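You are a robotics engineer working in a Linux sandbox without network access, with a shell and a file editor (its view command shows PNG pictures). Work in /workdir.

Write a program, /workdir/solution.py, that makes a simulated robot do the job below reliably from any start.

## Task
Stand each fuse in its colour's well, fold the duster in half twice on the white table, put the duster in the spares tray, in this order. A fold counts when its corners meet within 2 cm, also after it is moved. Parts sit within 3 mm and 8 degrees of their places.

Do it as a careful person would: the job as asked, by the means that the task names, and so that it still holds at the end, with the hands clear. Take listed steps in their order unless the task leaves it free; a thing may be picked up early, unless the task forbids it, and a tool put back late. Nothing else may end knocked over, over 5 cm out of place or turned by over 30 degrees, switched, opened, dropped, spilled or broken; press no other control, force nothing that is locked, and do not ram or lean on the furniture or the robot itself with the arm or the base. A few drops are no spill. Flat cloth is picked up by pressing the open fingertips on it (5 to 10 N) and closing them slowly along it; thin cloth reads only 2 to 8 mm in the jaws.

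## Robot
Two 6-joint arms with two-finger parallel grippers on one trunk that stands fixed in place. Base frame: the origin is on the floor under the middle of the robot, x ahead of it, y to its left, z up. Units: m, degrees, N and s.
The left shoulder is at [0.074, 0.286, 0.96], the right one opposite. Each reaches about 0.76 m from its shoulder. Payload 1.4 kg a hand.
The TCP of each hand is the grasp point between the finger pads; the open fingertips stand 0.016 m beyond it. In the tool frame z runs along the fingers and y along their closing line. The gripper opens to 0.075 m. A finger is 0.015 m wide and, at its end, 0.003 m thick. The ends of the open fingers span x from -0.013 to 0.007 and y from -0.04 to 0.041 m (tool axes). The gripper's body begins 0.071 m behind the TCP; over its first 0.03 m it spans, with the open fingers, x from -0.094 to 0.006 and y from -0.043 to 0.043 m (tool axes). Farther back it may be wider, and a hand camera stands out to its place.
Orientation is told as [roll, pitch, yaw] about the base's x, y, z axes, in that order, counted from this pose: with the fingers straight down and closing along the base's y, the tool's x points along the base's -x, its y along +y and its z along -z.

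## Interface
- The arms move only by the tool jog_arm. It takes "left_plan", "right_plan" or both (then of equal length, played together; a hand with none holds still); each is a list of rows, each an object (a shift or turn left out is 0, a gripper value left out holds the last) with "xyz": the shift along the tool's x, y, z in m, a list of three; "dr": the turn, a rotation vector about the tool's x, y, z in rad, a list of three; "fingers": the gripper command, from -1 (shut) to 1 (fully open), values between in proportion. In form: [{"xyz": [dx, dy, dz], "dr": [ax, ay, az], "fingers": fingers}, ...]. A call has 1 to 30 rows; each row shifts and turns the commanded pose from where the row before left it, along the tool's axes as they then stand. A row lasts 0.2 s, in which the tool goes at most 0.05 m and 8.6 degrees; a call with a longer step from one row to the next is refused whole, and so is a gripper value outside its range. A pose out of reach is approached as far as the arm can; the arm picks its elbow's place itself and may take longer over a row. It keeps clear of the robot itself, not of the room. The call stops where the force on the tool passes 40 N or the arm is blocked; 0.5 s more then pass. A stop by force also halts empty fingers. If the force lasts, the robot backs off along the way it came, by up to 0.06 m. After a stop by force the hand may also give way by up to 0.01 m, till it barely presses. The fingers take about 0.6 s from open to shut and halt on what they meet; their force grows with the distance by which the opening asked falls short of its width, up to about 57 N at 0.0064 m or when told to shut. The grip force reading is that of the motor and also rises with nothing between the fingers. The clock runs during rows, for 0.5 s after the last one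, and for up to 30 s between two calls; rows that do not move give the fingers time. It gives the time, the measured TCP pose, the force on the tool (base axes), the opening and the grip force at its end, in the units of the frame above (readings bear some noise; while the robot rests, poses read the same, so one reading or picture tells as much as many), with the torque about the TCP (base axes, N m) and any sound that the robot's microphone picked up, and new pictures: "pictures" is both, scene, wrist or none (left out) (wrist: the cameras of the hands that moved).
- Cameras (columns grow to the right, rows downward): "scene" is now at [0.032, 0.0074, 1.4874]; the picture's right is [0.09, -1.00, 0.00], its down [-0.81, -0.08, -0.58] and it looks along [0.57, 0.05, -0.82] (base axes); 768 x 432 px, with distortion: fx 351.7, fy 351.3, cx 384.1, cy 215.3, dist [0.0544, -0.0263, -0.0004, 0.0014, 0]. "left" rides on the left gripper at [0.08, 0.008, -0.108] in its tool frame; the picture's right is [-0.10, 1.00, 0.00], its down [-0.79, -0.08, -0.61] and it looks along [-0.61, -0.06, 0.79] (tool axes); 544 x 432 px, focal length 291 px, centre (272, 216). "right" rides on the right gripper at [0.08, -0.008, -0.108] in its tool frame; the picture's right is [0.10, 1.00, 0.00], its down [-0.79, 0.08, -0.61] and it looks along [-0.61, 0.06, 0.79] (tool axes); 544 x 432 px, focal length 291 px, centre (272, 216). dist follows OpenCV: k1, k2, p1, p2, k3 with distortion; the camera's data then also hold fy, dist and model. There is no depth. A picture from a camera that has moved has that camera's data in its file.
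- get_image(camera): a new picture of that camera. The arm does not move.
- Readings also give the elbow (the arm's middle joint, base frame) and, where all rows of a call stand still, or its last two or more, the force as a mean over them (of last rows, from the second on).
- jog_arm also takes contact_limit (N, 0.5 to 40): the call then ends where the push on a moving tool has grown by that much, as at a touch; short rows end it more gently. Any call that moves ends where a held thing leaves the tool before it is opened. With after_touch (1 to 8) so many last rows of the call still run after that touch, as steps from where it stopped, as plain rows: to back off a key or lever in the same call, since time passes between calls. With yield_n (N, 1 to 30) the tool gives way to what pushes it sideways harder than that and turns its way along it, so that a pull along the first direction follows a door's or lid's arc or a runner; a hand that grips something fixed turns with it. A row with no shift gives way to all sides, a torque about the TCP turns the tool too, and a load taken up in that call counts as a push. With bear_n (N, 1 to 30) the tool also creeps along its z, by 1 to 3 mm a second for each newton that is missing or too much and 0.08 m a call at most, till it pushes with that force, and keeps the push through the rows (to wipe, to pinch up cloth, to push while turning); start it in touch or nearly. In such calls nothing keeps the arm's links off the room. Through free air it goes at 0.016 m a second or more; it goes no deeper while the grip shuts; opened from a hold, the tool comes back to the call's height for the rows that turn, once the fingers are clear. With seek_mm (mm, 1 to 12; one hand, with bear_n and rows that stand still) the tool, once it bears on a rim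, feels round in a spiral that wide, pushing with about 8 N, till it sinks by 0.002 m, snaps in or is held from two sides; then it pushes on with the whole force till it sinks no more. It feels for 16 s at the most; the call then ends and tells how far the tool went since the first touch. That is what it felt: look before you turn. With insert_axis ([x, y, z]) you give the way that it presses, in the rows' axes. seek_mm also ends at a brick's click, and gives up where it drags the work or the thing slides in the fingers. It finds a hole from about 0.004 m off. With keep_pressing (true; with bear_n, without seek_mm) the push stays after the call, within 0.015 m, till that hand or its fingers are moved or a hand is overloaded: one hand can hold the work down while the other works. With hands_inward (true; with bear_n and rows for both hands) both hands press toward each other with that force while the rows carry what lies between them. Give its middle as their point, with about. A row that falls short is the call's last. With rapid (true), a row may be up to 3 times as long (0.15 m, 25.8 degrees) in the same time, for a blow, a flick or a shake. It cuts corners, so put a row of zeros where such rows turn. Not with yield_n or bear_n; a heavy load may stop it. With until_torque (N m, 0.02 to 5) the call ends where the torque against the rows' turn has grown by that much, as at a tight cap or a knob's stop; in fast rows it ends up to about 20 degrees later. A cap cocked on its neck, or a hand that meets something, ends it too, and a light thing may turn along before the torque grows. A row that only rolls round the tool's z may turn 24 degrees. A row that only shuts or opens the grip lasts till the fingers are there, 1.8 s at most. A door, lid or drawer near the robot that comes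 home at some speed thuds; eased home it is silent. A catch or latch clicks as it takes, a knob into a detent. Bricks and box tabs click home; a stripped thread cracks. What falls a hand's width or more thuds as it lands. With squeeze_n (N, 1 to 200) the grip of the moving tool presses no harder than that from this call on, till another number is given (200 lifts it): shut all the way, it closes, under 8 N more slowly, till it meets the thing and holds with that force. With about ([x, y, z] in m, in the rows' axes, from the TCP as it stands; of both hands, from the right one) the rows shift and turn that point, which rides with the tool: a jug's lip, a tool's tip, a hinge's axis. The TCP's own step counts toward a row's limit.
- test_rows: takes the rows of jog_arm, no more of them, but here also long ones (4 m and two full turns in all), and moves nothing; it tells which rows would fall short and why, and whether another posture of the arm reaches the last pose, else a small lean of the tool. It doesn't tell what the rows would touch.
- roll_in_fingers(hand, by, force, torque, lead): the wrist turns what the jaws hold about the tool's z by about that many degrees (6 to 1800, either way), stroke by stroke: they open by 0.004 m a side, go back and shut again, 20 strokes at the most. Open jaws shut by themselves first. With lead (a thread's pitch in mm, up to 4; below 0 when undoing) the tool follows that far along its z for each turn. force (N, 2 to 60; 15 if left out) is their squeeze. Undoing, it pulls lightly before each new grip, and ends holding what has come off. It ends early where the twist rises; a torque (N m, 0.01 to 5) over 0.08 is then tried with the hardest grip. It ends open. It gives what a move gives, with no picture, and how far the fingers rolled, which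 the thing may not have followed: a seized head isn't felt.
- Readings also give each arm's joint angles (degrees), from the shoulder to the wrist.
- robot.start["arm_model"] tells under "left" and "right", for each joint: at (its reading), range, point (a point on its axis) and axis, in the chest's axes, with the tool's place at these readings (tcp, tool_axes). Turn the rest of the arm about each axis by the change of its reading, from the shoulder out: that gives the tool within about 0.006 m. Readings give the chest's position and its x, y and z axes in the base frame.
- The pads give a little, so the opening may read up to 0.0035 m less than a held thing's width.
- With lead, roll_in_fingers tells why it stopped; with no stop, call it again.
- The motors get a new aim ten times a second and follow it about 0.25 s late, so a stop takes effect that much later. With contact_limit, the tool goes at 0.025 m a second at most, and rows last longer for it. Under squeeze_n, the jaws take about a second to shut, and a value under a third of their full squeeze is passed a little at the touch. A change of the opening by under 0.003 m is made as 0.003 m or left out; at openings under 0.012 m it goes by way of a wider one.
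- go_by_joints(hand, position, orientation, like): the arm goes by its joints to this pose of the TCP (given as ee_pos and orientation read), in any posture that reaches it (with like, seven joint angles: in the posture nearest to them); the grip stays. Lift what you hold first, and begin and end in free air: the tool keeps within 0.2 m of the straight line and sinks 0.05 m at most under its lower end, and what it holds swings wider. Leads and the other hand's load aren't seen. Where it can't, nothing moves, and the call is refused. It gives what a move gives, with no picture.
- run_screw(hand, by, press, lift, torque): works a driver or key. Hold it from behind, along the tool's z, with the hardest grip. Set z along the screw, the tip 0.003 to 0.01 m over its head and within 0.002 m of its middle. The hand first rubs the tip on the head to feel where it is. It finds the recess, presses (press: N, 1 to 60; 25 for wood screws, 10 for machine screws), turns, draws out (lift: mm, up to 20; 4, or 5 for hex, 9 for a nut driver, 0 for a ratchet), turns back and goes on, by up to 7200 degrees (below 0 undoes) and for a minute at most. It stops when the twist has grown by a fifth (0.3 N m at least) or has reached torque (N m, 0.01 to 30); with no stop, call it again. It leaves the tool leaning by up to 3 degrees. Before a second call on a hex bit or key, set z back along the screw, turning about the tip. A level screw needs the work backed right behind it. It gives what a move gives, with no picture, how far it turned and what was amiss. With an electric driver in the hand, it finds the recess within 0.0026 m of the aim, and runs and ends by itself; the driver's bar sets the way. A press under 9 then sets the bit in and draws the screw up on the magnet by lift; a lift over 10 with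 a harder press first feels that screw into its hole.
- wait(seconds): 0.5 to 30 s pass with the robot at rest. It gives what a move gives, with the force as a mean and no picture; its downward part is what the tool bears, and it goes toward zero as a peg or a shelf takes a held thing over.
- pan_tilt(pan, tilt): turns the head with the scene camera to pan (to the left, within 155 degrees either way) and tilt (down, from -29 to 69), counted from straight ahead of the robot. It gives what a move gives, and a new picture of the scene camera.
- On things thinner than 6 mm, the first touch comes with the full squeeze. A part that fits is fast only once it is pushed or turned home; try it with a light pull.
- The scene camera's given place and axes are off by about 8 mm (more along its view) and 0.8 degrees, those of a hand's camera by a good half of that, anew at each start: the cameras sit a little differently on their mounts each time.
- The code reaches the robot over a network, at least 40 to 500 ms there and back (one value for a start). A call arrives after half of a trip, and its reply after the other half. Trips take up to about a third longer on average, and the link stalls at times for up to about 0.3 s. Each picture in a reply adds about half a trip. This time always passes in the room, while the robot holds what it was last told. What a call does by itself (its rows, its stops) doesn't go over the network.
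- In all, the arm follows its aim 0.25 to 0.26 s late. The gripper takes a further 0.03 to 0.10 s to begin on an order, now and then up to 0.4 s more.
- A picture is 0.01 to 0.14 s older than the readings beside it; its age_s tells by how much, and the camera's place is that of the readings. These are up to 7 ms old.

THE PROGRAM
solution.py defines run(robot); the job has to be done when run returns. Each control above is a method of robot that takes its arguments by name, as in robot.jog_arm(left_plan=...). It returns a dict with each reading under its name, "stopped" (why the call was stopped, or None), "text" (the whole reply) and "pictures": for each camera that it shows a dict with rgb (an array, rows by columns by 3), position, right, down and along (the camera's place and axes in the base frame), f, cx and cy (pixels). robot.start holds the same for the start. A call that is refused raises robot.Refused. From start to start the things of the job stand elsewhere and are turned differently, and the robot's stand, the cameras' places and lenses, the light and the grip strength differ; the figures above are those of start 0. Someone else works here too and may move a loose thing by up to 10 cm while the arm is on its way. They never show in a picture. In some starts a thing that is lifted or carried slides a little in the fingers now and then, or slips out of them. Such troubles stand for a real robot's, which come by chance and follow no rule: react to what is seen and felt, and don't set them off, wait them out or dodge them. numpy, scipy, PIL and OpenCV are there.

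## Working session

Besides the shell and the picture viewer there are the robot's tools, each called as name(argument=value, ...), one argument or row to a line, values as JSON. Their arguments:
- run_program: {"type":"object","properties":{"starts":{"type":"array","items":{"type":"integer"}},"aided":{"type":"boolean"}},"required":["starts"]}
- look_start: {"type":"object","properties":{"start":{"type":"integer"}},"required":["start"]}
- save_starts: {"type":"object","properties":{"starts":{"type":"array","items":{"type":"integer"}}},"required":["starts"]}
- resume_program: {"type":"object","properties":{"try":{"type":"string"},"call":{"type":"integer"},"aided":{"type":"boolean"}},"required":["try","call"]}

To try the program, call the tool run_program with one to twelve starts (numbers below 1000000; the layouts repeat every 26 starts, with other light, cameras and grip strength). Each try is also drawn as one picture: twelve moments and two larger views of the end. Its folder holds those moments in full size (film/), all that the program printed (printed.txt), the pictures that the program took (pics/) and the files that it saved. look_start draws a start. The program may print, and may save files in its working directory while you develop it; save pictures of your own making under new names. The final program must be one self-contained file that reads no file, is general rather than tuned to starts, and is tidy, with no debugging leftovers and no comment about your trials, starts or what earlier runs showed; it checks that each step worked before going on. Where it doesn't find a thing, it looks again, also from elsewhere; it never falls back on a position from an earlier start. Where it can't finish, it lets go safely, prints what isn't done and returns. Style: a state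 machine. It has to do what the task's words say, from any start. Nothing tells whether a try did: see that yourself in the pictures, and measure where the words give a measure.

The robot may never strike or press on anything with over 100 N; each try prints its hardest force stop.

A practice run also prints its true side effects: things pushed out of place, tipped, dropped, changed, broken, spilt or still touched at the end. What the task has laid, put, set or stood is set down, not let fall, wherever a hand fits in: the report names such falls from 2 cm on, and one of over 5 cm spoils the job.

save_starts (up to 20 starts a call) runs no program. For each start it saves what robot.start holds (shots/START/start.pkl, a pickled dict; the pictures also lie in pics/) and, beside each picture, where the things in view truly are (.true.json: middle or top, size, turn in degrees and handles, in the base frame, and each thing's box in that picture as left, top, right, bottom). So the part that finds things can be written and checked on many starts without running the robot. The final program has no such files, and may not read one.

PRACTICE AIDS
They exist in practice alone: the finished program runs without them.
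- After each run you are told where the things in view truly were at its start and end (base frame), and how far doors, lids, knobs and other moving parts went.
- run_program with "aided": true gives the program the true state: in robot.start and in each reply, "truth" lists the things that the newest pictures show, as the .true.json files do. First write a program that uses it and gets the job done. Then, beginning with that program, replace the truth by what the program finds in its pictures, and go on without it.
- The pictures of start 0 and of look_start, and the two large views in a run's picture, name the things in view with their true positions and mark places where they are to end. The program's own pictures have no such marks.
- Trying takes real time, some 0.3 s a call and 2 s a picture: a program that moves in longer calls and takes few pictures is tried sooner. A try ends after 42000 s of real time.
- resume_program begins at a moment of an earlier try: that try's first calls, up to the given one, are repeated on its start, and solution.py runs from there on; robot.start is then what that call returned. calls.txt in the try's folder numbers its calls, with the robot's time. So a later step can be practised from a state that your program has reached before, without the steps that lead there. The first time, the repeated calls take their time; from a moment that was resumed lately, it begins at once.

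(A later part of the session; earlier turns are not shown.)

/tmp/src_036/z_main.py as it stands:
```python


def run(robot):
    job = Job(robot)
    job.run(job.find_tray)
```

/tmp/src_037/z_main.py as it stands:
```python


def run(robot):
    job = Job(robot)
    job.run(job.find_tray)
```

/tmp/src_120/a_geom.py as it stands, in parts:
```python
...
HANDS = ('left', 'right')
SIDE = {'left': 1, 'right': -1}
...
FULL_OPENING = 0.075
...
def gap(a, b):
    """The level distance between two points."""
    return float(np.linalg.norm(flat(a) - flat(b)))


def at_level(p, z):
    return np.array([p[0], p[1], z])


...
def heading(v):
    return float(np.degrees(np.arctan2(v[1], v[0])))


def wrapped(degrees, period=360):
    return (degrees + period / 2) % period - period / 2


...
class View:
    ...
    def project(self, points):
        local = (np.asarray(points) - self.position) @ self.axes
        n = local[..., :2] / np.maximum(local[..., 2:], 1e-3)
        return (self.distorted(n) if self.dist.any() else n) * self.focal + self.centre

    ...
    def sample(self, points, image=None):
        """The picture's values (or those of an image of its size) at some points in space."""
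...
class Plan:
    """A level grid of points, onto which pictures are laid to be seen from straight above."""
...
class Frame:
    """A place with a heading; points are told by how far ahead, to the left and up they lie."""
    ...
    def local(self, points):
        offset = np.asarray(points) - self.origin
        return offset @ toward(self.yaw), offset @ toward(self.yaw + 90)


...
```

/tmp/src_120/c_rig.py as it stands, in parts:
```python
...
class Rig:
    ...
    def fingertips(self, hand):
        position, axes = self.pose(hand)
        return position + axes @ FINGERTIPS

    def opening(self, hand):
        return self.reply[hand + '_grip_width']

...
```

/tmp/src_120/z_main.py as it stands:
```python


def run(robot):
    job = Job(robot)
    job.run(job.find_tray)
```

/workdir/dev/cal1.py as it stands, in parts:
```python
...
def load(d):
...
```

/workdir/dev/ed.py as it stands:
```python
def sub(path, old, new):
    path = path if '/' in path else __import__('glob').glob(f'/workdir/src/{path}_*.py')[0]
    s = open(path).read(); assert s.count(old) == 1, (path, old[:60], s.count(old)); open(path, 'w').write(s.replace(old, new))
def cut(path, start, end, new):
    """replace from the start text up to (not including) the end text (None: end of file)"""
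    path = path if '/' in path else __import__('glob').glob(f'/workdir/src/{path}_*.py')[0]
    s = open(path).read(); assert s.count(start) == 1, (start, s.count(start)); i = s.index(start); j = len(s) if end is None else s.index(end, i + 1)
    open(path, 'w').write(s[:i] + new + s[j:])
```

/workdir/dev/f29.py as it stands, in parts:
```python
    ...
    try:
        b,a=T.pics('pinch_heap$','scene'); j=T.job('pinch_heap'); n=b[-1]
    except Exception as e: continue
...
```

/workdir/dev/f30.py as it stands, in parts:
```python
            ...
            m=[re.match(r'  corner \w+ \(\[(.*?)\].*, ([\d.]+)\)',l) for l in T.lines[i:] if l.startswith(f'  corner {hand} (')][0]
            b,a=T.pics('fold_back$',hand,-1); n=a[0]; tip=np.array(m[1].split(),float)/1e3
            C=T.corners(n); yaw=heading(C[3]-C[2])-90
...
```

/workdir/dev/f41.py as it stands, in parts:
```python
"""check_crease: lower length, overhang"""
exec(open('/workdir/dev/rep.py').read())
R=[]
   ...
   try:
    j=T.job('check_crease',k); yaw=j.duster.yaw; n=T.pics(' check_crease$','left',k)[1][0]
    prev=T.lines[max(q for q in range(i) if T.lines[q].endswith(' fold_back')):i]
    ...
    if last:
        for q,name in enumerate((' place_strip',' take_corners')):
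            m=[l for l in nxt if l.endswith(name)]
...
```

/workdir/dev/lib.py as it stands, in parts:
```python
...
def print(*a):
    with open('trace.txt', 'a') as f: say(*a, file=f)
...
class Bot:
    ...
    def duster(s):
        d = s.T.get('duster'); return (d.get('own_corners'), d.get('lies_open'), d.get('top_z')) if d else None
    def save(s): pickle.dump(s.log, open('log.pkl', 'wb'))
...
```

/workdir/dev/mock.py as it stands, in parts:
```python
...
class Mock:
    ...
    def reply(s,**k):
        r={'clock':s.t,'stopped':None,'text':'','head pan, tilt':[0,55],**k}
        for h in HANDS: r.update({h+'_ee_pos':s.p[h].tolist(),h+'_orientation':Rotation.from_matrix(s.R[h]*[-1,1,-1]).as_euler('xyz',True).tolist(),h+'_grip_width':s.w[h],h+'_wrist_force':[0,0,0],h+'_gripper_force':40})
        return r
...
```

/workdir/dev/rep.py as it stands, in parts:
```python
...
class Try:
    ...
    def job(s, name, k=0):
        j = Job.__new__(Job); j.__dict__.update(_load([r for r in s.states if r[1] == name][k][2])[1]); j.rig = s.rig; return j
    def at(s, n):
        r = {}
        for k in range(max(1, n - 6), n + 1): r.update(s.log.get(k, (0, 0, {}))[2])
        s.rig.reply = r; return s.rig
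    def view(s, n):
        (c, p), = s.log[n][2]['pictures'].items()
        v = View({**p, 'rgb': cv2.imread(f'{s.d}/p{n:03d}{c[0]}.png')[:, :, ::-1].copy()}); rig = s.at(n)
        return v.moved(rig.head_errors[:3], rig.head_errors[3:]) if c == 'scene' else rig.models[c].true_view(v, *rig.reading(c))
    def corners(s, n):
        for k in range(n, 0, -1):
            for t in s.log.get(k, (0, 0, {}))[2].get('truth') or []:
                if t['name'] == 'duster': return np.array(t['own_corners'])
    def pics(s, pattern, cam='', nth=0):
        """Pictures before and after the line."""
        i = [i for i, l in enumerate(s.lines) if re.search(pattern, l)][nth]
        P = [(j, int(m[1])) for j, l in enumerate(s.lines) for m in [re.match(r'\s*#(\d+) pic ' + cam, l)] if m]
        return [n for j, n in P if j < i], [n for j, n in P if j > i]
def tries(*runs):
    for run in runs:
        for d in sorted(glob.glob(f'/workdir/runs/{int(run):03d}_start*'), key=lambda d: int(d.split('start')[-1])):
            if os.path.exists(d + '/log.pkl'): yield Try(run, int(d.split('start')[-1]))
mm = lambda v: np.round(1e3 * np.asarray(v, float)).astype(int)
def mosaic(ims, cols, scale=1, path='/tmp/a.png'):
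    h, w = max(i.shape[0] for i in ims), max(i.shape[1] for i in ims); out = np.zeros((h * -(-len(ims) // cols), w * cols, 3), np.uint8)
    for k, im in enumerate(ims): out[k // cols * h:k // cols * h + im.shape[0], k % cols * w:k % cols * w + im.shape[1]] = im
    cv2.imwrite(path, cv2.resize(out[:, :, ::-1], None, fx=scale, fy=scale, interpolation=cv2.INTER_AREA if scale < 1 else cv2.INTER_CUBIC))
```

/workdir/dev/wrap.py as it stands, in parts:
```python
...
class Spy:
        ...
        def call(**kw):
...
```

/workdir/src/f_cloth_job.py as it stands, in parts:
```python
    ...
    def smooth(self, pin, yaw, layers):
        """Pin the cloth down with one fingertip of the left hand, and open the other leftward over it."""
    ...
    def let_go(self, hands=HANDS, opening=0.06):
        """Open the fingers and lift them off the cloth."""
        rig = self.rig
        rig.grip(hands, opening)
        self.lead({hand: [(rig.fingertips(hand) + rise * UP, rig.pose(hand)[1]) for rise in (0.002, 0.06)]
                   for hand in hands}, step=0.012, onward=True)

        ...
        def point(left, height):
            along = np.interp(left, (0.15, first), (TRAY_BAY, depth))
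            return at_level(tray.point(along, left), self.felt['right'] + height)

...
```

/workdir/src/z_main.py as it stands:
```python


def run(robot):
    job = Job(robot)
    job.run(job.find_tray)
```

```bash
cd /workdir && cat > /tmp/q.py <<'EOF'
exec(open('/workdir/dev/rep.py').read())
ims=[]
for r,s,k in ((128,2036,0),(128,2036,1),(128,2036,2),(120,1352,0),(120,1287,0),(122,1463,0),(122,1463,1),(122,1463,2)):
    T=Try(r,s); n=T.pics(' place_strip','left')[1][k]; C=T.corners(n); v=T.view(n); yaw=heading(C[3]-C[2])-90
    P=Plan(Frame(at_level(C[3],0.743),yaw).point(0.05,-0.04),0.08,0.0004); im=np.ascontiguousarray(v.sample(P.points).astype(np.uint8))
    im=np.clip((im.astype(float)-40)*1.4,0,255).astype(np.uint8)
    cv2.putText(im,f'{s} {n}',(5,25),0,0.8,(0,0,255),2); ims.append(im)
mosaic(ims,4,0.85)
EOF
python /tmp/q.py
```

```text
(no output)
```

View /tmp/a.png

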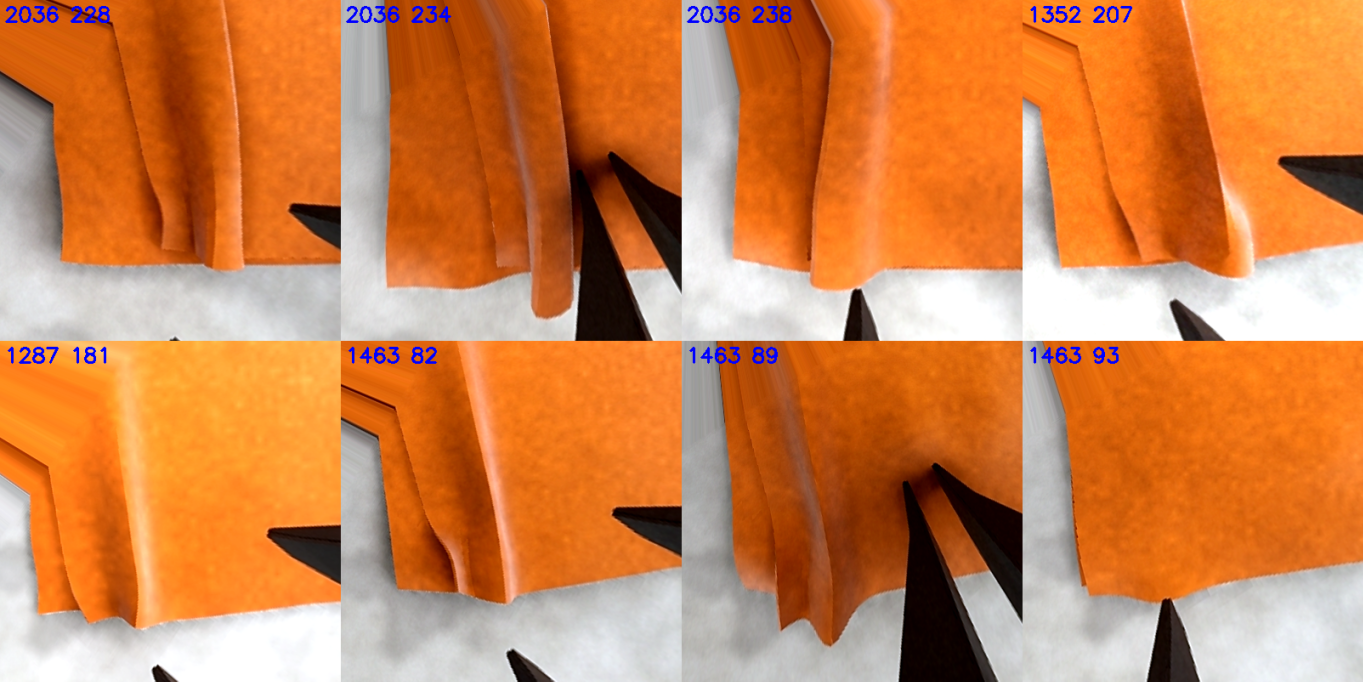

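```bash
cd /workdir && cp -r src /tmp/src_128 && cat > /tmp/e.py <<'EOF'
from ed import sub
sub('f', "def smooth(self, pin, yaw, layers):", "def smooth(self, pin, yaw, layers, opening):")
sub('f', "np.linspace(0.014, FULL_OPENING, 9)", "np.linspace(opening, FULL_OPENING, 9)")
sub('f', "self.duster.yaw - 15, 4)", "self.duster.yaw - 15, 4, 0.014)")
sub('f', """        end = Frame(pinches['left'].pin, pinches['left'].yaw - 45)
        self.smooth(end.point(0.07, -0.01), end.yaw + 70, 2)
""", "")
sub('f', '''"""Smooth the strip's left end toward the corners. Then slide it, under a fingertip at each
        end, to where both hands reach its right end."""''', '''"""Slide the strip, under a fingertip at each end, to where both hands reach its right end."""''')
sub('f', """            return self.lay_half
        self.let_go(opening=FULL_OPENING)
        self.folds = 1
""", """            return self.lay_half
        return self.smooth_edge

    def smooth_edge(self):
        \"\"\"Let go, and draw flat the ridge that may be left just behind the left hand.\"\"\"
        grip = Frame(self.rig.fingertips('left'), self.duster.yaw)
        self.let_go(opening=FULL_OPENING)
        self.smooth(grip.point(0.046, -0.012), grip.yaw + 70, 2, 0.032)
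        self.folds = 1
""")
EOF
PYTHONPATH=dev python /tmp/e.py; for t in 128_start2036 120_start1352 118_start1334 122_start1463 122_start1456; do echo -n "$t:$(grep ' check_crease ' runs/$t/states.txt | tail -1 | cut -d' ' -f1),"; done > /tmp/res.txt; python dev/build.py resume=$(cat /tmp/res.txt) stop=place_strip; sed -n '/^def run/,$p' dev/wrap.py | head -40
```

```text
resume runs/128_start2036 call 219 check_crease
resume runs/120_start1352 call 198 check_crease
resume runs/118_start1334 call 93 check_crease
resume runs/122_start1463 call 73 check_crease
resume runs/122_start1456 call 76 check_crease
2127 lines
def run(robot):
    call, blob = RESUME[min(RESUME, key=lambda t: abs(t - robot.start['clock']))] if RESUME else (0, '')
    spy = Spy(robot, call); job = spy.job = Job(spy); state = 'find_tray'
    if 'TABLE' in globals():
        import os, re
        m = re.search(r'start(\d+)', os.getcwd()); v = TABLE[int(m[1]) // 26 % len(TABLE) if m else int(os.environ.get('V', 0))]; globals().update(v); note('variant', v)
    if RESUME:
        state, saved, rig = _load(blob)
        job.__dict__.update(saved); job.rig.__dict__.update(rig)
    state = START_STATE or state
    def traced(f):
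        def g():
            note(f"#{spy.n} t={job.rig.reply['clock']:.0f} {f.__name__}")
            with open('states.txt', 'a') as out: out.write(f'{spy.n} {f.__name__} ' + _dump((f.__name__, {k: v for k, v in job.__dict__.items() if k != 'rig' and not callable(v)}, {k: v for k, v in job.rig.__dict__.items() if k not in ('robot', 'reply')})) + f" {job.rig.reply['clock']}\n")
            if f.__name__ == STOP_STATE: return None
            nxt = f()
            return nxt and traced(nxt)
        return g
    try: job.run(traced(getattr(job, state)))
    except Exception as e: note(traceback.format_exc()); print('CRASH', repr(e)[:200])
    finally: pickle.dump(spy.log, open('log.pkl', 'wb'))
import io
class _P(pickle.Pickler):
    def persistent_id(s, o):
        return o.__name__ if isinstance(o, type) and globals().get(o.__name__) is o and o.__module__ == Job.__module__ else None
    def reducer_override(s, o):
        return NotImplemented
class _U(pickle.Unpickler):
    def persistent_load(s, name): return globals()[name]
def _dump(x):
    b = io.BytesIO(); _P(b, 2).dump(x); return base64.b64encode(zlib.compress(b.getvalue())).decode()
def _load(text): return _U(io.BytesIO(zlib.decompress(base64.b64decode(text)))).load()

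def show(job):
    """Close view of the far left corner from the far left side, and one from the head."""
    rig, end = job.rig, job.duster
    rig.travel({'left': within_reach('left', *tips_at(end.point(0.15, 0.165, 0.07), tool(end.yaw)))}, job.level(0.07), opening=0)
    rig.look('left')
    return ''
```

```bash
cd /workdir && python dev/build.py resume=$(cat /tmp/res.txt) start=smooth_edge stop=place_strip | tail -1
```

```text
2127 lines
```

resume_program(
  try="128_start2036",
  call=219,
  aided=true,
)

```text
start 2036: the program ran to its end; ended at 412 s after 14 calls; force stops 0; side effects: none; picture: runs/129_start2036/film.png
truly, at the start (base frame, m): green spare fuse middle [0.317, -0.218, 0.769], turned -60.0 degrees; red spare fuse middle [0.285, -0.092, 0.769], turned -85.0 degrees; blue spare fuse middle [0.364, -0.336, 0.769], turned -61.0 degrees; yellow spare fuse middle [0.292, -0.138, 0.769], turned -83.0 degrees; white spare fuse middle [0.337, -0.283, 0.769], turned -91.0 degrees; duster middle [0.402, 0.316, 0.762], its own corners [[0.329, 0.391, 0.741], [0.331, 0.261, 0.768], [0.4, 0.212, 0.741], [0.488, 0.45, 0.741]], 29% lying open; white table top [0.493, 0.121, 0.74], turned -74.0 degrees; spares tray top [0.575, -0.167, 0.744], turned -74.0 degrees; spares tray middle [0.545, -0.176, 0.755], turned -74.0 degrees
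truly, at the end (base frame, m): green spare fuse middle [0.394, -0.113, 0.773], turned -60.0 degrees; red spare fuse middle [0.408, -0.164, 0.773], turned -125.0 degrees; blue spare fuse middle [0.423, -0.212, 0.773], turned -62.0 degrees; yellow spare fuse middle [0.438, -0.262, 0.773], turned -74.0 degrees; white spare fuse middle [0.451, -0.31, 0.773], turned -92.0 degrees; duster middle [0.417, 0.23, 0.742], its own corners [[0.362, 0.412, 0.744], [0.322, 0.054, 0.751], [0.324, 0.045, 0.741], [0.325, 0.407, 0.742]], 50% lying open; white table top [0.493, 0.121, 0.74], turned -74.0 degrees; spares tray top [0.575, -0.167, 0.744], turned -74.0 degrees; spares tray middle [0.545, -0.176, 0.755], turned -74.0 degrees
Not done: fold the duster twice; put the duster in the tray
```

resume_program(
  try="118_start1334",
  call=93,
  aided=true,
)

```text
start 1334: the program ran to its end; ended at 216 s after 14 calls; force stops 0; side effects: none; picture: runs/130_start1334/film.png
truly, at the start (base frame, m): green spare fuse middle [0.317, -0.218, 0.769], turned -60.0 degrees; red spare fuse middle [0.285, -0.092, 0.769], turned -85.0 degrees; blue spare fuse middle [0.364, -0.336, 0.769], turned -61.0 degrees; yellow spare fuse middle [0.292, -0.139, 0.769], turned -83.0 degrees; white spare fuse middle [0.337, -0.283, 0.769], turned -91.0 degrees; duster middle [0.402, 0.316, 0.762], its own corners [[0.329, 0.391, 0.741], [0.331, 0.261, 0.768], [0.4, 0.212, 0.741], [0.488, 0.45, 0.741]], 29% lying open; white table top [0.493, 0.121, 0.74], turned -74.0 degrees; spares tray top [0.575, -0.167, 0.744], turned -74.0 degrees; spares tray middle [0.545, -0.176, 0.755], turned -74.0 degrees
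truly, at the end (base frame, m): green spare fuse middle [0.317, -0.218, 0.769], turned -60.0 degrees; red spare fuse middle [0.285, -0.092, 0.769], turned -85.0 degrees; blue spare fuse middle [0.364, -0.336, 0.769], turned -61.0 degrees; yellow spare fuse middle [0.292, -0.139, 0.769], turned -83.0 degrees; white spare fuse middle [0.337, -0.283, 0.769], turned -91.0 degrees; duster middle [0.445, 0.214, 0.742], its own corners [[0.373, 0.398, 0.749], [0.36, 0.033, 0.752], [0.357, 0.025, 0.741], [0.35, 0.393, 0.741]], 51% lying open; white table top [0.493, 0.121, 0.74], turned -74.0 degrees; spares tray top [0.575, -0.167, 0.744], turned -74.0 degrees; spares tray middle [0.545, -0.176, 0.755], turned -74.0 degrees
Not done: stand the fuses in their wells; fold the duster twice; put the duster in the tray
```

```bash
cd /workdir; cat > dev/f42.py <<'EOF'
"""smooth_edge: pictures and numbers"""
exec(open('/workdir/dev/rep.py').read())
ims=[]
for T in tries(*sys.argv[1:]):
  try:
    out=[]
    for n in T.pics(' smooth_edge','left')[1][:2]:
        C=T.corners(n); v=T.view(n); yaw=heading(C[3]-C[2])-90
        P=Plan(Frame(at_level(C[3],0.743),yaw).point(0.05,-0.04),0.08,0.0005); im=np.ascontiguousarray(v.sample(P.points).astype(np.uint8))
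        im=np.clip((im.astype(float)-40)*1.4,0,255).astype(np.uint8); d=[*mm(Frame(C[3],yaw).local(C[0])),mm(C[0][2]-C[3][2])]
        cv2.putText(im,f'{T.start} {d[0]},{d[1]},{d[2]}',(5,25),0,0.8,(0,0,255),2); ims.append(im); out.append(np.array(d))
    print(T.start,*out)
  except Exception as e: print(T.start,repr(e))
mosaic(ims,6,0.7)
EOF
python dev/f42.py $(ls runs | tail -2 | cut -c1-3)
```

```text
2036 [40 -9  0] [37  5  2]
1334 [24 -9 16] [23  5  8]
```

View /tmp/a.png

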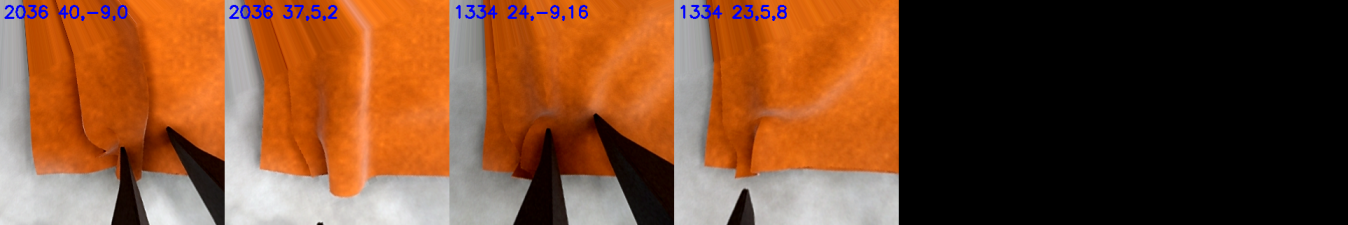

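```bash
cd /workdir && cp -r src /tmp/src_129 && cp /tmp/src_128/*.py src/ && cat > dev/f43.py <<'EOF'
"""drag distance as a measure of the flap"""
exec(open('/workdir/dev/rep.py').read())
F41=np.load('/tmp/f41.npy'); R=[]
def nums(s): return [float(x) for x in re.findall(r'-?\d+\.?\d*(?:e-?\d+)?',s)]
for T in tries(*sys.argv[1:]):
  rows=F41[(F41[:,0]==int(T.run))&(F41[:,1]==T.start)]
  if not len(rows): continue
  try:
    i=[i for i,l in enumerate(T.lines) if l.endswith(' check_crease')][0]; q=max(q for q in range(i) if T.lines[q].endswith(' fold_back')); prev=T.lines[q:i]
    n=int(nums(prev[0])[0]); laid=nums([l for l in prev if l.startswith('laid')][0]); E=Frame(laid[:3],laid[3]); rig=T.at(n); C=T.corners(n+1); x=[]
    for h,k in (('left',3),('right',2)):
        c=np.array(nums([l for l in prev if f'corner {h} (' in l][-1])[:3])/1e3; t=rig.fingertips(h)
        x+=[mm(E.local(t)[0]),mm(E.local(t)[0]-E.local(c)[0]),mm(t[2]-T.job('fold_back').felt[h])]
    cl=nums(re.findall(r'closed \{left([^\n]*)',"\n".join(T.lines[:q]))[-1])
    r=rows[0]; R.append([int(T.run),T.start,r[3],*x,10*cl[0],r[5],r[7],r[8],r[11],rows[-1][4],rows[-1][5],rows[-1][12]])
  except Exception as e: pass
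R=np.array(R).astype(int); np.save('/tmp/f43.npy',R); np.set_printoptions(linewidth=200,suppress=True,precision=2,threshold=100000)
print('run start span | Ls Lc Lz | Rs Rc Rz | read | tips far scene heldz | add tipsEnd released',len(R)); print(np.percentile(R,[0,10,50,90,100],axis=0).round().astype(int))
print(np.corrcoef(R[:,2:].T)[-6:])
print(R[(R[:,14]>=12)|((abs(R[:,16])>21)&(R[:,16]<99))])
EOF
python dev/f43.py $(seq 80 128)
```

```text
run start span | Ls Lc Lz | Rs Rc Rz | read | tips far scene heldz | add tipsEnd released 141
[[  80 1061  331  149  162   96  191  212   97   15   22  149  171   11    0   22  -25]
 [  81 1144  334  176  177  105  204  230  104   16   25  164  182   26    0   25   -3]
 [ 117 1293  341  207  207  109  236  260  113   18   29  171  186   41    0   30    1]
 [ 122 1464  348  243  240  114  256  285  122   20   31  186  191   44   12   40   19]
 [ 128 2077  358  260  256  119  270  298  126   29   40  194  206   52   21   48   47]]
[[-0.    0.56  0.54  0.16  0.39  0.4   0.21 -0.11  0.09  1.    0.16  0.04  0.52  0.53 -0.3 ]
 [ 0.01  0.31  0.36  0.11  0.19  0.28  0.12 -0.06 -0.    0.16  1.    0.13 -0.01 -0.01 -0.25]
 [-0.11  0.01 -0.01 -0.07 -0.05  0.01 -0.01 -0.41  0.09  0.04  0.13  1.   -0.12 -0.07 -0.15]
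 [ 0.12  0.32  0.3  -0.01  0.25  0.23  0.06 -0.05 -0.07  0.52 -0.01 -0.12  1.    0.88 -0.08]
 [-0.22  0.26  0.18 -0.06  0.03  0.02 -0.01 -0.1   0.4   0.53 -0.01 -0.07  0.88  1.    0.03]
 [-0.24 -0.59 -0.64 -0.12 -0.5  -0.61 -0.28  0.01  0.19 -0.3  -0.25 -0.15 -0.08  0.03  1.  ]]
[[  80 1075  334  230  222  111  222  250  119   17   27  191  192   40   14   42   -1]
 [  80 1126  345  193  193  113  236  255  104   18   25  163  184   25    0   25   23]
 [  81 1166  346  246  249  109  261  285  120   18   25  186  188   27   14   38   -2]
 [  81 1191  350  259  235  107  261  279  120   16   23  181  177   40   21   42   -2]
 [  82 1202  344  174  189  109  235  252  116   18   25  163  172   43    0   23  -22]
 [  82 1207  339  246  238  111  253  281  108   17   27  183  188   40   14   42   -1]
 [  82 1230  349  186  194  111  229  247  112   19   24  164  185   27    0   24   23]
 [  83 1255  339  246  238  107  252  273  112   18   31  194  192   41   18   47   -2]
 [  99 1261  338  241  234  110  221  257  111   18   29  183  191   41   18   48    1]
 [  99 1263  337  188  176  114  213  244  104   16   30  182  184   42    6   37   22]
 [ 116 1288  338  233  231  114  248  280  112   18   30  170  180   40    0   30  -25]
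 [ 116 1289  340  260  250  113  262  292  117   18   30  184  186   25   18   47   -6]
 [ 116 1291  342  251  243  110  233  264  101   19   28  179  187   42   12   40   -5]
 [ 117 1308  341  179  183  112  227  248  121   18   29  166  186   25    0   29   23]
 [ 118 1330  345  248  242  109  265  290  116   18   27  194  189   40   12   41   -3]
 [ 118 1334  333  174  171  107  196  221  113   20   30  186  189   26    6   38   31]
 [ 118 1357  358  149  166  105  238  254  113   18   27  149  172   31   18   45   -3]
 [ 119 1330  342  237  232  106  252  273  118   18   28  192  188   42   12   40    0]
 [ 119 1344  338  215  210  110  215  252  116   16   31  188  189   40   12   43    1]
 [ 120 1287  341  184  186  110  201  223  110   18   28  165  187   40    0   28   23]
 [ 120 1352  338  168  165  104  192  212  105   19   30  170  172   42    6   36   36]
 [ 120 1368  335  243  241  111  249  276  109   18   32  186  189   43   12   42    3]
 [ 122 1456  342  180  180  101  200  218  103   18   29  166  185   42    0   29   22]
 [ 122 1462  352  241  237  109  252  280  112   17   27  189  189   44   18   45    0]
 [ 122 1463  344  189  190  116  225  244  113   17   29  165  184   44    0   29   23]
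 [ 128 1461  350  243  233  108  249  272  121   19   27  191  186   44   18   46    1]
 [ 128 2015  339  240  234  109  249  280  115   18   29  186  184   41   18   47   -1]
 [ 128 2036  336  173  183  110  239  252  109   20   29  166  171   26   18   47   47]]
```

```bash
cd /workdir && cat > /tmp/q.py <<'EOF'
exec(open('/workdir/dev/rep.py').read())
R=np.load('/tmp/f43.npy'); np.set_printoptions(linewidth=200)
for lo,hi in ((150,175),(175,185),(185,195),(195,205),(205,215),(215,225),(225,235),(235,245),(245,270)):
    r=R[(R[:,4]>=lo)&(R[:,4]<hi)]; rel=r[r[:,16]<99][:,16]
    print(lo,len(r),'far',int(np.median(r[:,11])),'loops',(r[:,11]>=180).sum(),'narrow',(r[:,12]<178).sum(),'released',sorted(rel.tolist()))
print([(l,int(np.median(R[R[:,1]%26==l][:,4])),int(R[R[:,1]%26==l][:,4].std())) for l in range(26) if (R[:,1]%26==l).sum()>2])
ims=[]
for r,s in ((128,2036),(122,1463),(122,1456),(128,2015),(122,1462),(120,1368)):
    T=Try(r,s); n=T.pics(' fold_back$','scene')[1][0]; m=T.pics(' check_crease$','left')[1][0]; k=T.pics(' check_crease$','scene')[1][0]
    row=[]
    for q in (n,k):
        v=T.view(q); c=v.project(T.corners(q).mean(0)).ravel().astype(int); row.append(cv2.resize(v.rgb[max(c[1]-105,0):,max(c[0]-125,0):][:200,:250],(540,432)))
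    row.append(T.view(m).rgb[:,:540].copy()); cv2.putText(row[0],f'{s}',(5,25),0,0.9,(0,0,255),2); ims.append(np.vstack(row))
mosaic(ims,6,0.47)
EOF
python /tmp/q.py
```

```text
150 9 far 169 loops 1 narrow 2 released [-3, -2, 8, 11, 12, 13, 13, 31, 36]
175 24 far 166 loops 1 narrow 3 released [-2, 5, 6, 8, 8, 9, 9, 10, 10, 10, 11, 11, 14, 15, 15, 18, 19, 19, 20, 20, 22, 22, 23, 47]
185 22 far 166 loops 1 narrow 1 released [-22, -4, 1, 2, 2, 2, 6, 6, 6, 7, 7, 9, 9, 12, 15, 15, 15, 19, 23, 23, 23, 23]
195 12 far 170 loops 1 narrow 0 released [-1, -1, 1, 4, 6, 9, 10, 11, 13, 15, 15, 19]
205 13 far 169 loops 2 narrow 0 released [-9, -5, -3, -3, -3, -1, -1, 1, 1, 1, 3, 3, 6]
215 12 far 173 loops 3 narrow 0 released [-4, -3, -3, -3, -3, -2, -2, -1, -1, 0, 1, 5]
225 22 far 177 loops 9 narrow 0 released [-25, -10, -5, -5, -3, -2, -2, -2, -2, -2, -2, -1, -1, -1, -1, 0, 0, 0, 1, 1, 1, 2]
235 19 far 179 loops 9 narrow 1 released [-6, -6, -5, -5, -3, -3, -2, -2, -2, -2, -2, -2, -1, -1, -1, 0, 1, 3, 3]
245 8 far 178 loops 3 narrow 0 released [-6, -3, -2, -2, -2, -2, -1, 0]
[(0, 185, 30), (1, 222, 20), (2, 185, 20), (3, 203, 20), (4, 231, 25), (5, 231, 24), (6, 207, 17), (7, 184, 24), (8, 188, 14), (9, 222, 20), (10, 187, 20), (11, 207, 22), (12, 191, 26), (13, 234, 22), (14, 231, 26), (15, 198, 29), (16, 190, 26), (17, 195, 24), (18, 222, 24), (19, 236, 20), (20, 208, 16), (21, 213, 18), (22, 236, 25), (23, 192, 7)]
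```

View /tmp/a.png

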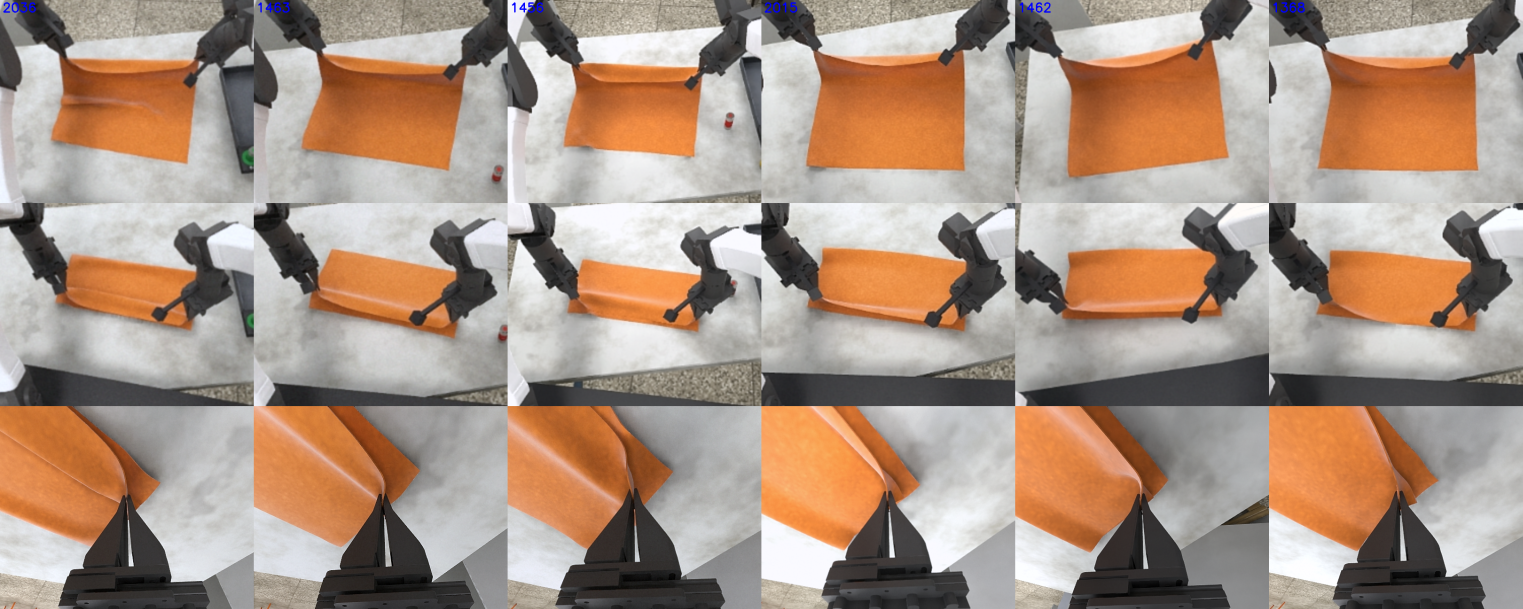

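```bash
cd /workdir && cat > /tmp/q.py <<'EOF'
exec(open('/workdir/dev/rep.py').read())
R=np.load('/tmp/f43.npy'); np.set_printoptions(linewidth=220,precision=2,suppress=True); X=[]
def nums(s): return [float(x) for x in re.findall(r'-?\d+\.?\d*(?:e-?\d+)?',s)]
for r in R:
  try:
    T=Try(r[0],r[1]); call=lambda s,k=-1:int([x for x in T.states if x[1]==s][k][0]); j=T.job('lift_edge',-1)
    C0=T.corners(call('pinch_edge')); n=call('lift_edge'); C1=T.corners(n); m=call('lay_half',0)+1; C2=T.corners(m); d={}
    # which own corners
    for h in HANDS:
        p=j.pinches[h]; k=int(np.argmin([gap(c,p.pin) for c in C0])); b=p.yaw+90*SIDE[h]; F=Frame(C0[k],b+180)
        d[h[0]+'depth'],d[h[0]+'lat']=mm(F.local(p.pin)); d[h[0]+'bear']=wrapped(b-heading(C0[k]-C0[(k+2)%4])); d[h[0]+'cz']=mm(C0[k][2]-.74)
        d[h[0]+'clx'],d[h[0]+'cly']=mm(F.local(C1[k])); d[h[0]+'clz']=mm(C1[k][2]-.74); d[h[0]+'tipd'],d[h[0]+'tipl']=mm(F.local(T.at(n).fingertips(h)))
        t=T.at(m).fingertips(h); G=Frame(t,j.bench.yaw); d[h[0]+'hx'],d[h[0]+'hy']=mm(G.local(C2[k])); d[h[0]+'hz']=mm(C2[k][2]-t[2])
        d[h[0]+'bx'],d[h[0]+'by']=mm(G.local(C2[3-k])); d[h[0]+'bz']=mm(C2[3-k][2]-t[2]); d[h[0]+'bzabs']=mm(C2[3-k][2]-.74); d[h[0]+'lean']=p.lean; d[h[0]+'w']=1e4*T.at(m).opening(h); d[h[0]+'f']=T.at(m).reply[h+'_gripper_force']
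    d['bx0'],d['by0'],d['byaw']=*mm(j.bench.origin[:2]),j.bench.yaw; d['dt']=T.log[m+1][2]['clock']-T.log[m][2]['clock']; d['dt0']=T.log[m][2]['clock']-T.log[m-1][2]['clock']
    d['Lc']=r[4]; X.append(d)
  except Exception as e: err=e
K=list(X[0]); A=np.array([[d[k] for k in K] for d in X],float); a=A[:,-1]<200; b=A[:,-1]>220
print(len(A))
for i,k in enumerate(K):
    c=np.corrcoef(A[:,i],A[:,-1])[0,1]
    if abs(c)>0.2 or k in('ldepth','llat','lbz','rbz'): print(k,round(c,2),np.median(A[a,i]).round(1),np.median(A[b,i]).round(1),'sd',A[:,i].std().round(1))
EOF
python /tmp/q.py 2>&1 | grep -v Warn
```

```text
  c /= stddev[:, None]
  c /= stddev[None, :]
141
ldepth -0.03 46.0 43.0 sd 10.5
llat 0.02 -1.0 -1.0 sd 7.3
lbear 0.28 -1.7 0.6 sd 4.1
lbx -0.24 10.0 -13.0 sd 22.6
lby -0.65 45.0 21.0 sd 17.8
lbz -0.84 -298.0 -341.0 sd 22.9
lbzabs -0.85 110.0 69.0 sd 23.3
rdepth 0.23 25.0 29.0 sd 6.1
rcly -0.24 2.0 1.0 sd 3.0
rclz -0.26 14.0 11.0 sd 3.5
rhz -0.27 12.0 7.0 sd 6.3
rbx -0.29 22.0 4.0 sd 20.7
rby -0.66 17.0 -11.0 sd 19.8
rbz -0.29 -350.0 -361.0 sd 13.5
rbzabs -0.48 60.0 50.0 sd 10.5
rw -0.34 18.0 15.0 sd 2.4
byaw -0.28 2.0 2.0 sd 1.8
Lc 1.0 183.0 234.0 sd 25.0
```

```bash
cd /workdir && cat > /tmp/q.py <<'EOF'
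exec(open('/workdir/dev/rep.py').read())
R=np.load('/tmp/f43.npy'); X=[]
for r in R:
    try:
        T=Try(r[0],r[1]); C=T.corners(int([x for x in T.states if x[1]=='pinch_edge'][-1][0])); X.append((mm(gap(C[0],C[3])),r[4],r[0]))
    except Exception: pass
X=np.array(X); print(np.corrcoef(X[:,:2].T)[0,1], np.percentile(X[X[:,2]<117,0],[10,25,50,75,90]),np.percentile(X[X[:,2]>=120,0],[10,25,50,75,90]))
ims=[]
for r,s in ((128,2036),(122,1463),(122,1456),(120,1352),(128,2015),(122,1462)):
    T=Try(r,s); n=T.pics(' pinch_edge$','scene',-1)[0][-1]; m=T.pics(' pinch_edge$','left',-1)[1][0]; h=T.pics(' pinch_heap$','left')[1][0]
    v=T.view(n); c=v.project(T.corners(n).mean(0)).ravel().astype(int); row=[cv2.resize(v.rgb[max(c[1]-100,0):,max(c[0]-125,0):][:200,:250],(540,432))]
    row+=[T.view(m).rgb[:,:540].copy(),T.view(h).rgb[:,:540].copy()]; cv2.putText(row[0],f'{s}',(5,25),0,0.9,(0,0,255),2); ims.append(np.vstack(row))
mosaic(ims,6,0.47)
EOF
python /tmp/q.py
```

```text
0.10477339108072632 [362.9 367.  369.  371.  372. ] [344.6 365.5 370.  372.  374. ]
```

View /tmp/a.png

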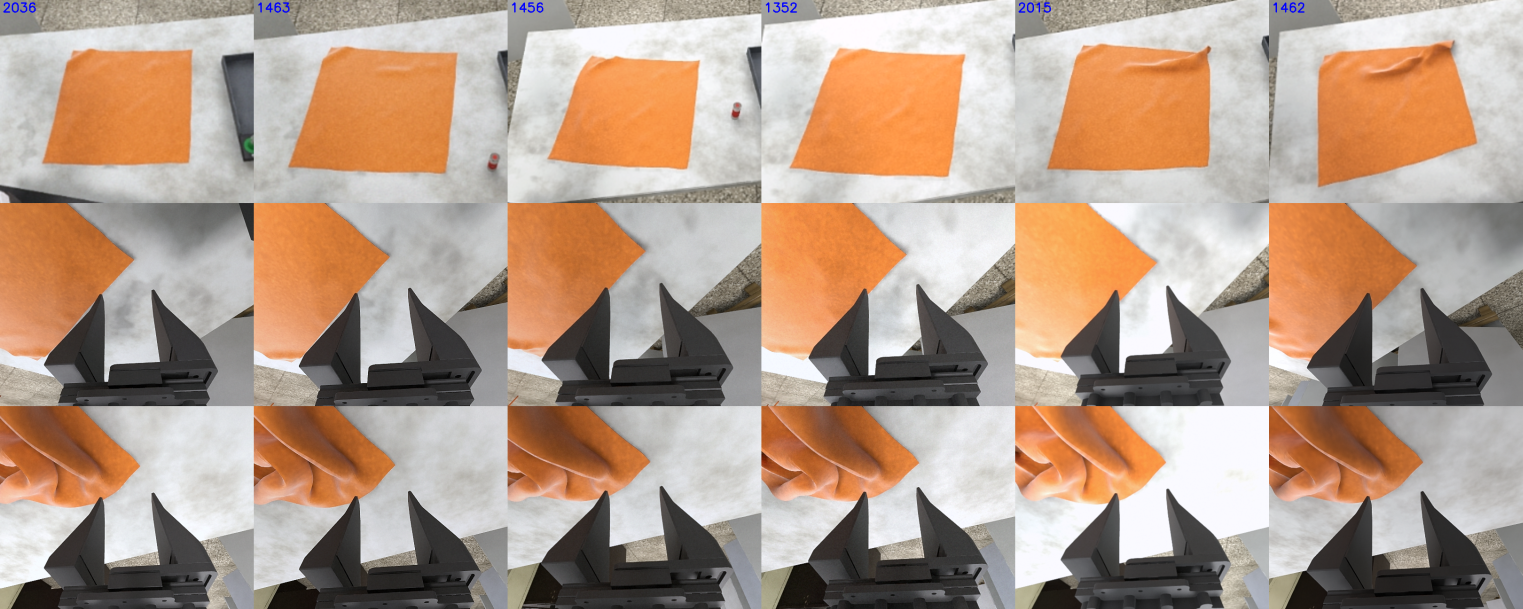

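```bash
cd /workdir && grep -h -m1 "^variant" runs/*/trace.txt /dev/null | wc -l; for r in $(ls runs | cut -c1-3 | uniq); do v=$(grep -h -m1 "^variant" runs/${r}_*/trace.txt 2>/dev/null | sort -u | sed 's/variant //' | tr '\n' ' ' | cut -c1-170); [ -n "$v" ] && [ "$v" != "{} " ] && echo "$r $v"; done; ls runs/128_start2036; ls runs/060*/ | head -5
```

```text
446
015 0.024 0.05 
031 26 {opening: 0.064} 27 {force: 11} 29 {opening: 0.036} 30 {opening: 0.064} 32 {} 33 {opening: 0.036} 34 {opening: 0.064} 37 {opening: 0.036} 38 {opening: 0.064} 39 {force
034 53 {z: 0.02, less2: 0.3} 55 {pin: True, less2: 0.3, z2: 0.03} 56 {} 57 {z: 0.02, less2: 0.3} 58 {z: 0.032, z2: 0.03} 61 {z: 0.02, less2: 0.3} 63 {pin: True, less2: 0.3, z
035 53 {} 55 {final: 0.0008, final2: 0.0025} 56 {depth: 0.024, ahead: 0.038} 57 {} 58 {depth: 0.024, ahead: 0.038, final: 0.0008, final2: 0.0025, depth2: 0.025} 61 {} 63 {fin
036 53 {hang: True} 55 {hang: True, depth2: 0.06, nudge: 5, lean2: 0} 56 {} 57 {hang: True} 58 {depth2: 0.06, nudge: 5, lean2: 0} 61 {hang: True} 63 {hang: True, depth2: 0.06
037 {CREASE_YAW: 15, STOW_Z: 0.06} {STACK_PINCH: 0.04, STOW_Z: 0.1} {} 
038 {SQUARE_INSET: 0.028, STOW_AHEAD: 0.07, STOW_TURN: -12, CREASE_YAW: 10} {SQUARE_INSET: 0.055, STOW_AHEAD: 0.04, STOW_TURN: -8, STACK_PINCH: 0.035} {} 
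050 {ENTRY: (0.09, 0.04, 70)} {RAISE: (0.012, 0.07)} {} 
051 {RAISE: (0, 0.01)} {RAISE: (0, 0.032)} {} 
063 {SQUARE_WAY: ((0.092, -0.022), (0.092, 0.036))} {} 
065 {KNOCK: 1} {KNOCK: 2} {} 
067 {SLIP: 165, SWING: 0, LANDING: (0.045, -0.03), LAND_SPAN: 0.106, LAND_LEFT: -0.042} {} 
068 {HOLD: (0.021, 0.023, 12), LAND_POSE: (-22, 38, 85)} {} 
069 {CREASE_PINCH: 0.036, LAND_LEFT: -0.041, ENTRY: (0.062, 0.046, 55)} {} 
073 {LIFT: (0.016, 0.012), RAISE: (0, 0.027), ENTRY: (0.064, 0.042, 55)} {LIFT: (0.024, 0.02)} 
074 {LIFT: (0.02, 0.004), EDGE_INSET: {left: 0.012, right: 0.012}, PLAY: 0.016} {} 
076 {TUG: 0.016} {} 
077 {OVER: ((-0.135, 0.105), (-0.08, 0.062), (-0.045, 0.035), (-0.014, 0.01))} {} 
080 {LANDING: {left: (0.15, -0.054, 0.031), right: (0.042, -0.043, 0.022)}, TURN_OVER: ((-0.127, 0.097), (-0.0744, 0.0588), (-0.0426, 0.0326), (-0.014, 0.01))} {LANDING: {lef
082 {HOLD: 0.027, RELEASE: (110, 0.032), LANDING: {left: (0.15, -0.057, 0.031), right: (0.044, -0.043, 0.026)}} {HOLD: 0.027} 
117 {HEAP: (0.026, -10, 0)} {HEAP: (0.036, -90, 1)} 
118 {HEAP: (0.024, -90, 0), SMOOTH: 1} {HEAP: (0.026, -10, 0), SMOOTH: 0} 
119 {HEAP: (0.033, -10, 0), HALF: 0.169} {HEAP: (0.042, -90, 0), HALF: 0.156} 
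121 {HEAP: 0.052, POINT: {left: 10, right: -45}, EDGE_INSET: {left: 0.028, right: 0.008}} {HEAP: 0.052, POINT: {left: 45, right: -45}, EDGE_INSET: {left: 0.024, right: 0.008}
calls.txt
film
film.png
log.pkl
p003s.png
p004s.png
p006r.png
p008r.png
p010r.png
p012r.png
p014r.png
p016r.png
p018r.png
p021l.png
p023l.png
p025l.png
p027l.png
p029l.png
p031s.png
p033r.png
p035r.png
p040r.png
p048s.png
p050r.png
p055r.png
p064r.png
p076s.png
p078r.png
p084r.png
p096s.png
p098r.png
p104r.png
p113s.png
p115r.png
p120r.png
p130s.png
p131s.png
p133l.png
p134r.png
p145s.png
p151s.png
p153l.png
p154r.png
p167s.png
p170l.png
p171r.png
p175l.png
p176s.png
p181s.png
p184l.png
p185r.png
p189l.png
p190s.png
p195s.png
p198l.png
p199r.png
p203l.png
p204s.png
p209s.png
p212l.png
p213r.png
p215l.png
p216r.png
p220l.png
p221s.png
p226s.png
p228l.png
p229r.png
p234l.png
p238l.png
p250l.png
p251r.png
p260r.png
p261r.png
p267r.png
p269r.png
p271r.png
p273r.png
p276r.png
p277s.png
p279s.png
p281r.png
p282s.png
p284l.png
p288l.png
p289r.png
p292l.png
p296r.png
p303l.png
p307l.png
p309s.png
p317r.png
p323r.png
p325r.png
p327r.png
p330r.png
p336s.png
p340r.png
p343r.png
p345s.png
pics
printed.txt
solution.py
states.txt
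trace.txt
calls.txt
film.png
log.pkl
p150r.png
p157r.png
```

```bash
cd /workdir && wc -l src/*.py && diff -r src /tmp/src_128 && echo same; ls runs | tail -1
```

```text
   272 src/a_geom.py
   342 src/b_vision.py
   283 src/c_rig.py
   167 src/d_cloth_vision.py
   405 src/e_job.py
   557 src/f_cloth_job.py
     5 src/z_main.py
  2031 total
same
130_start1334
```

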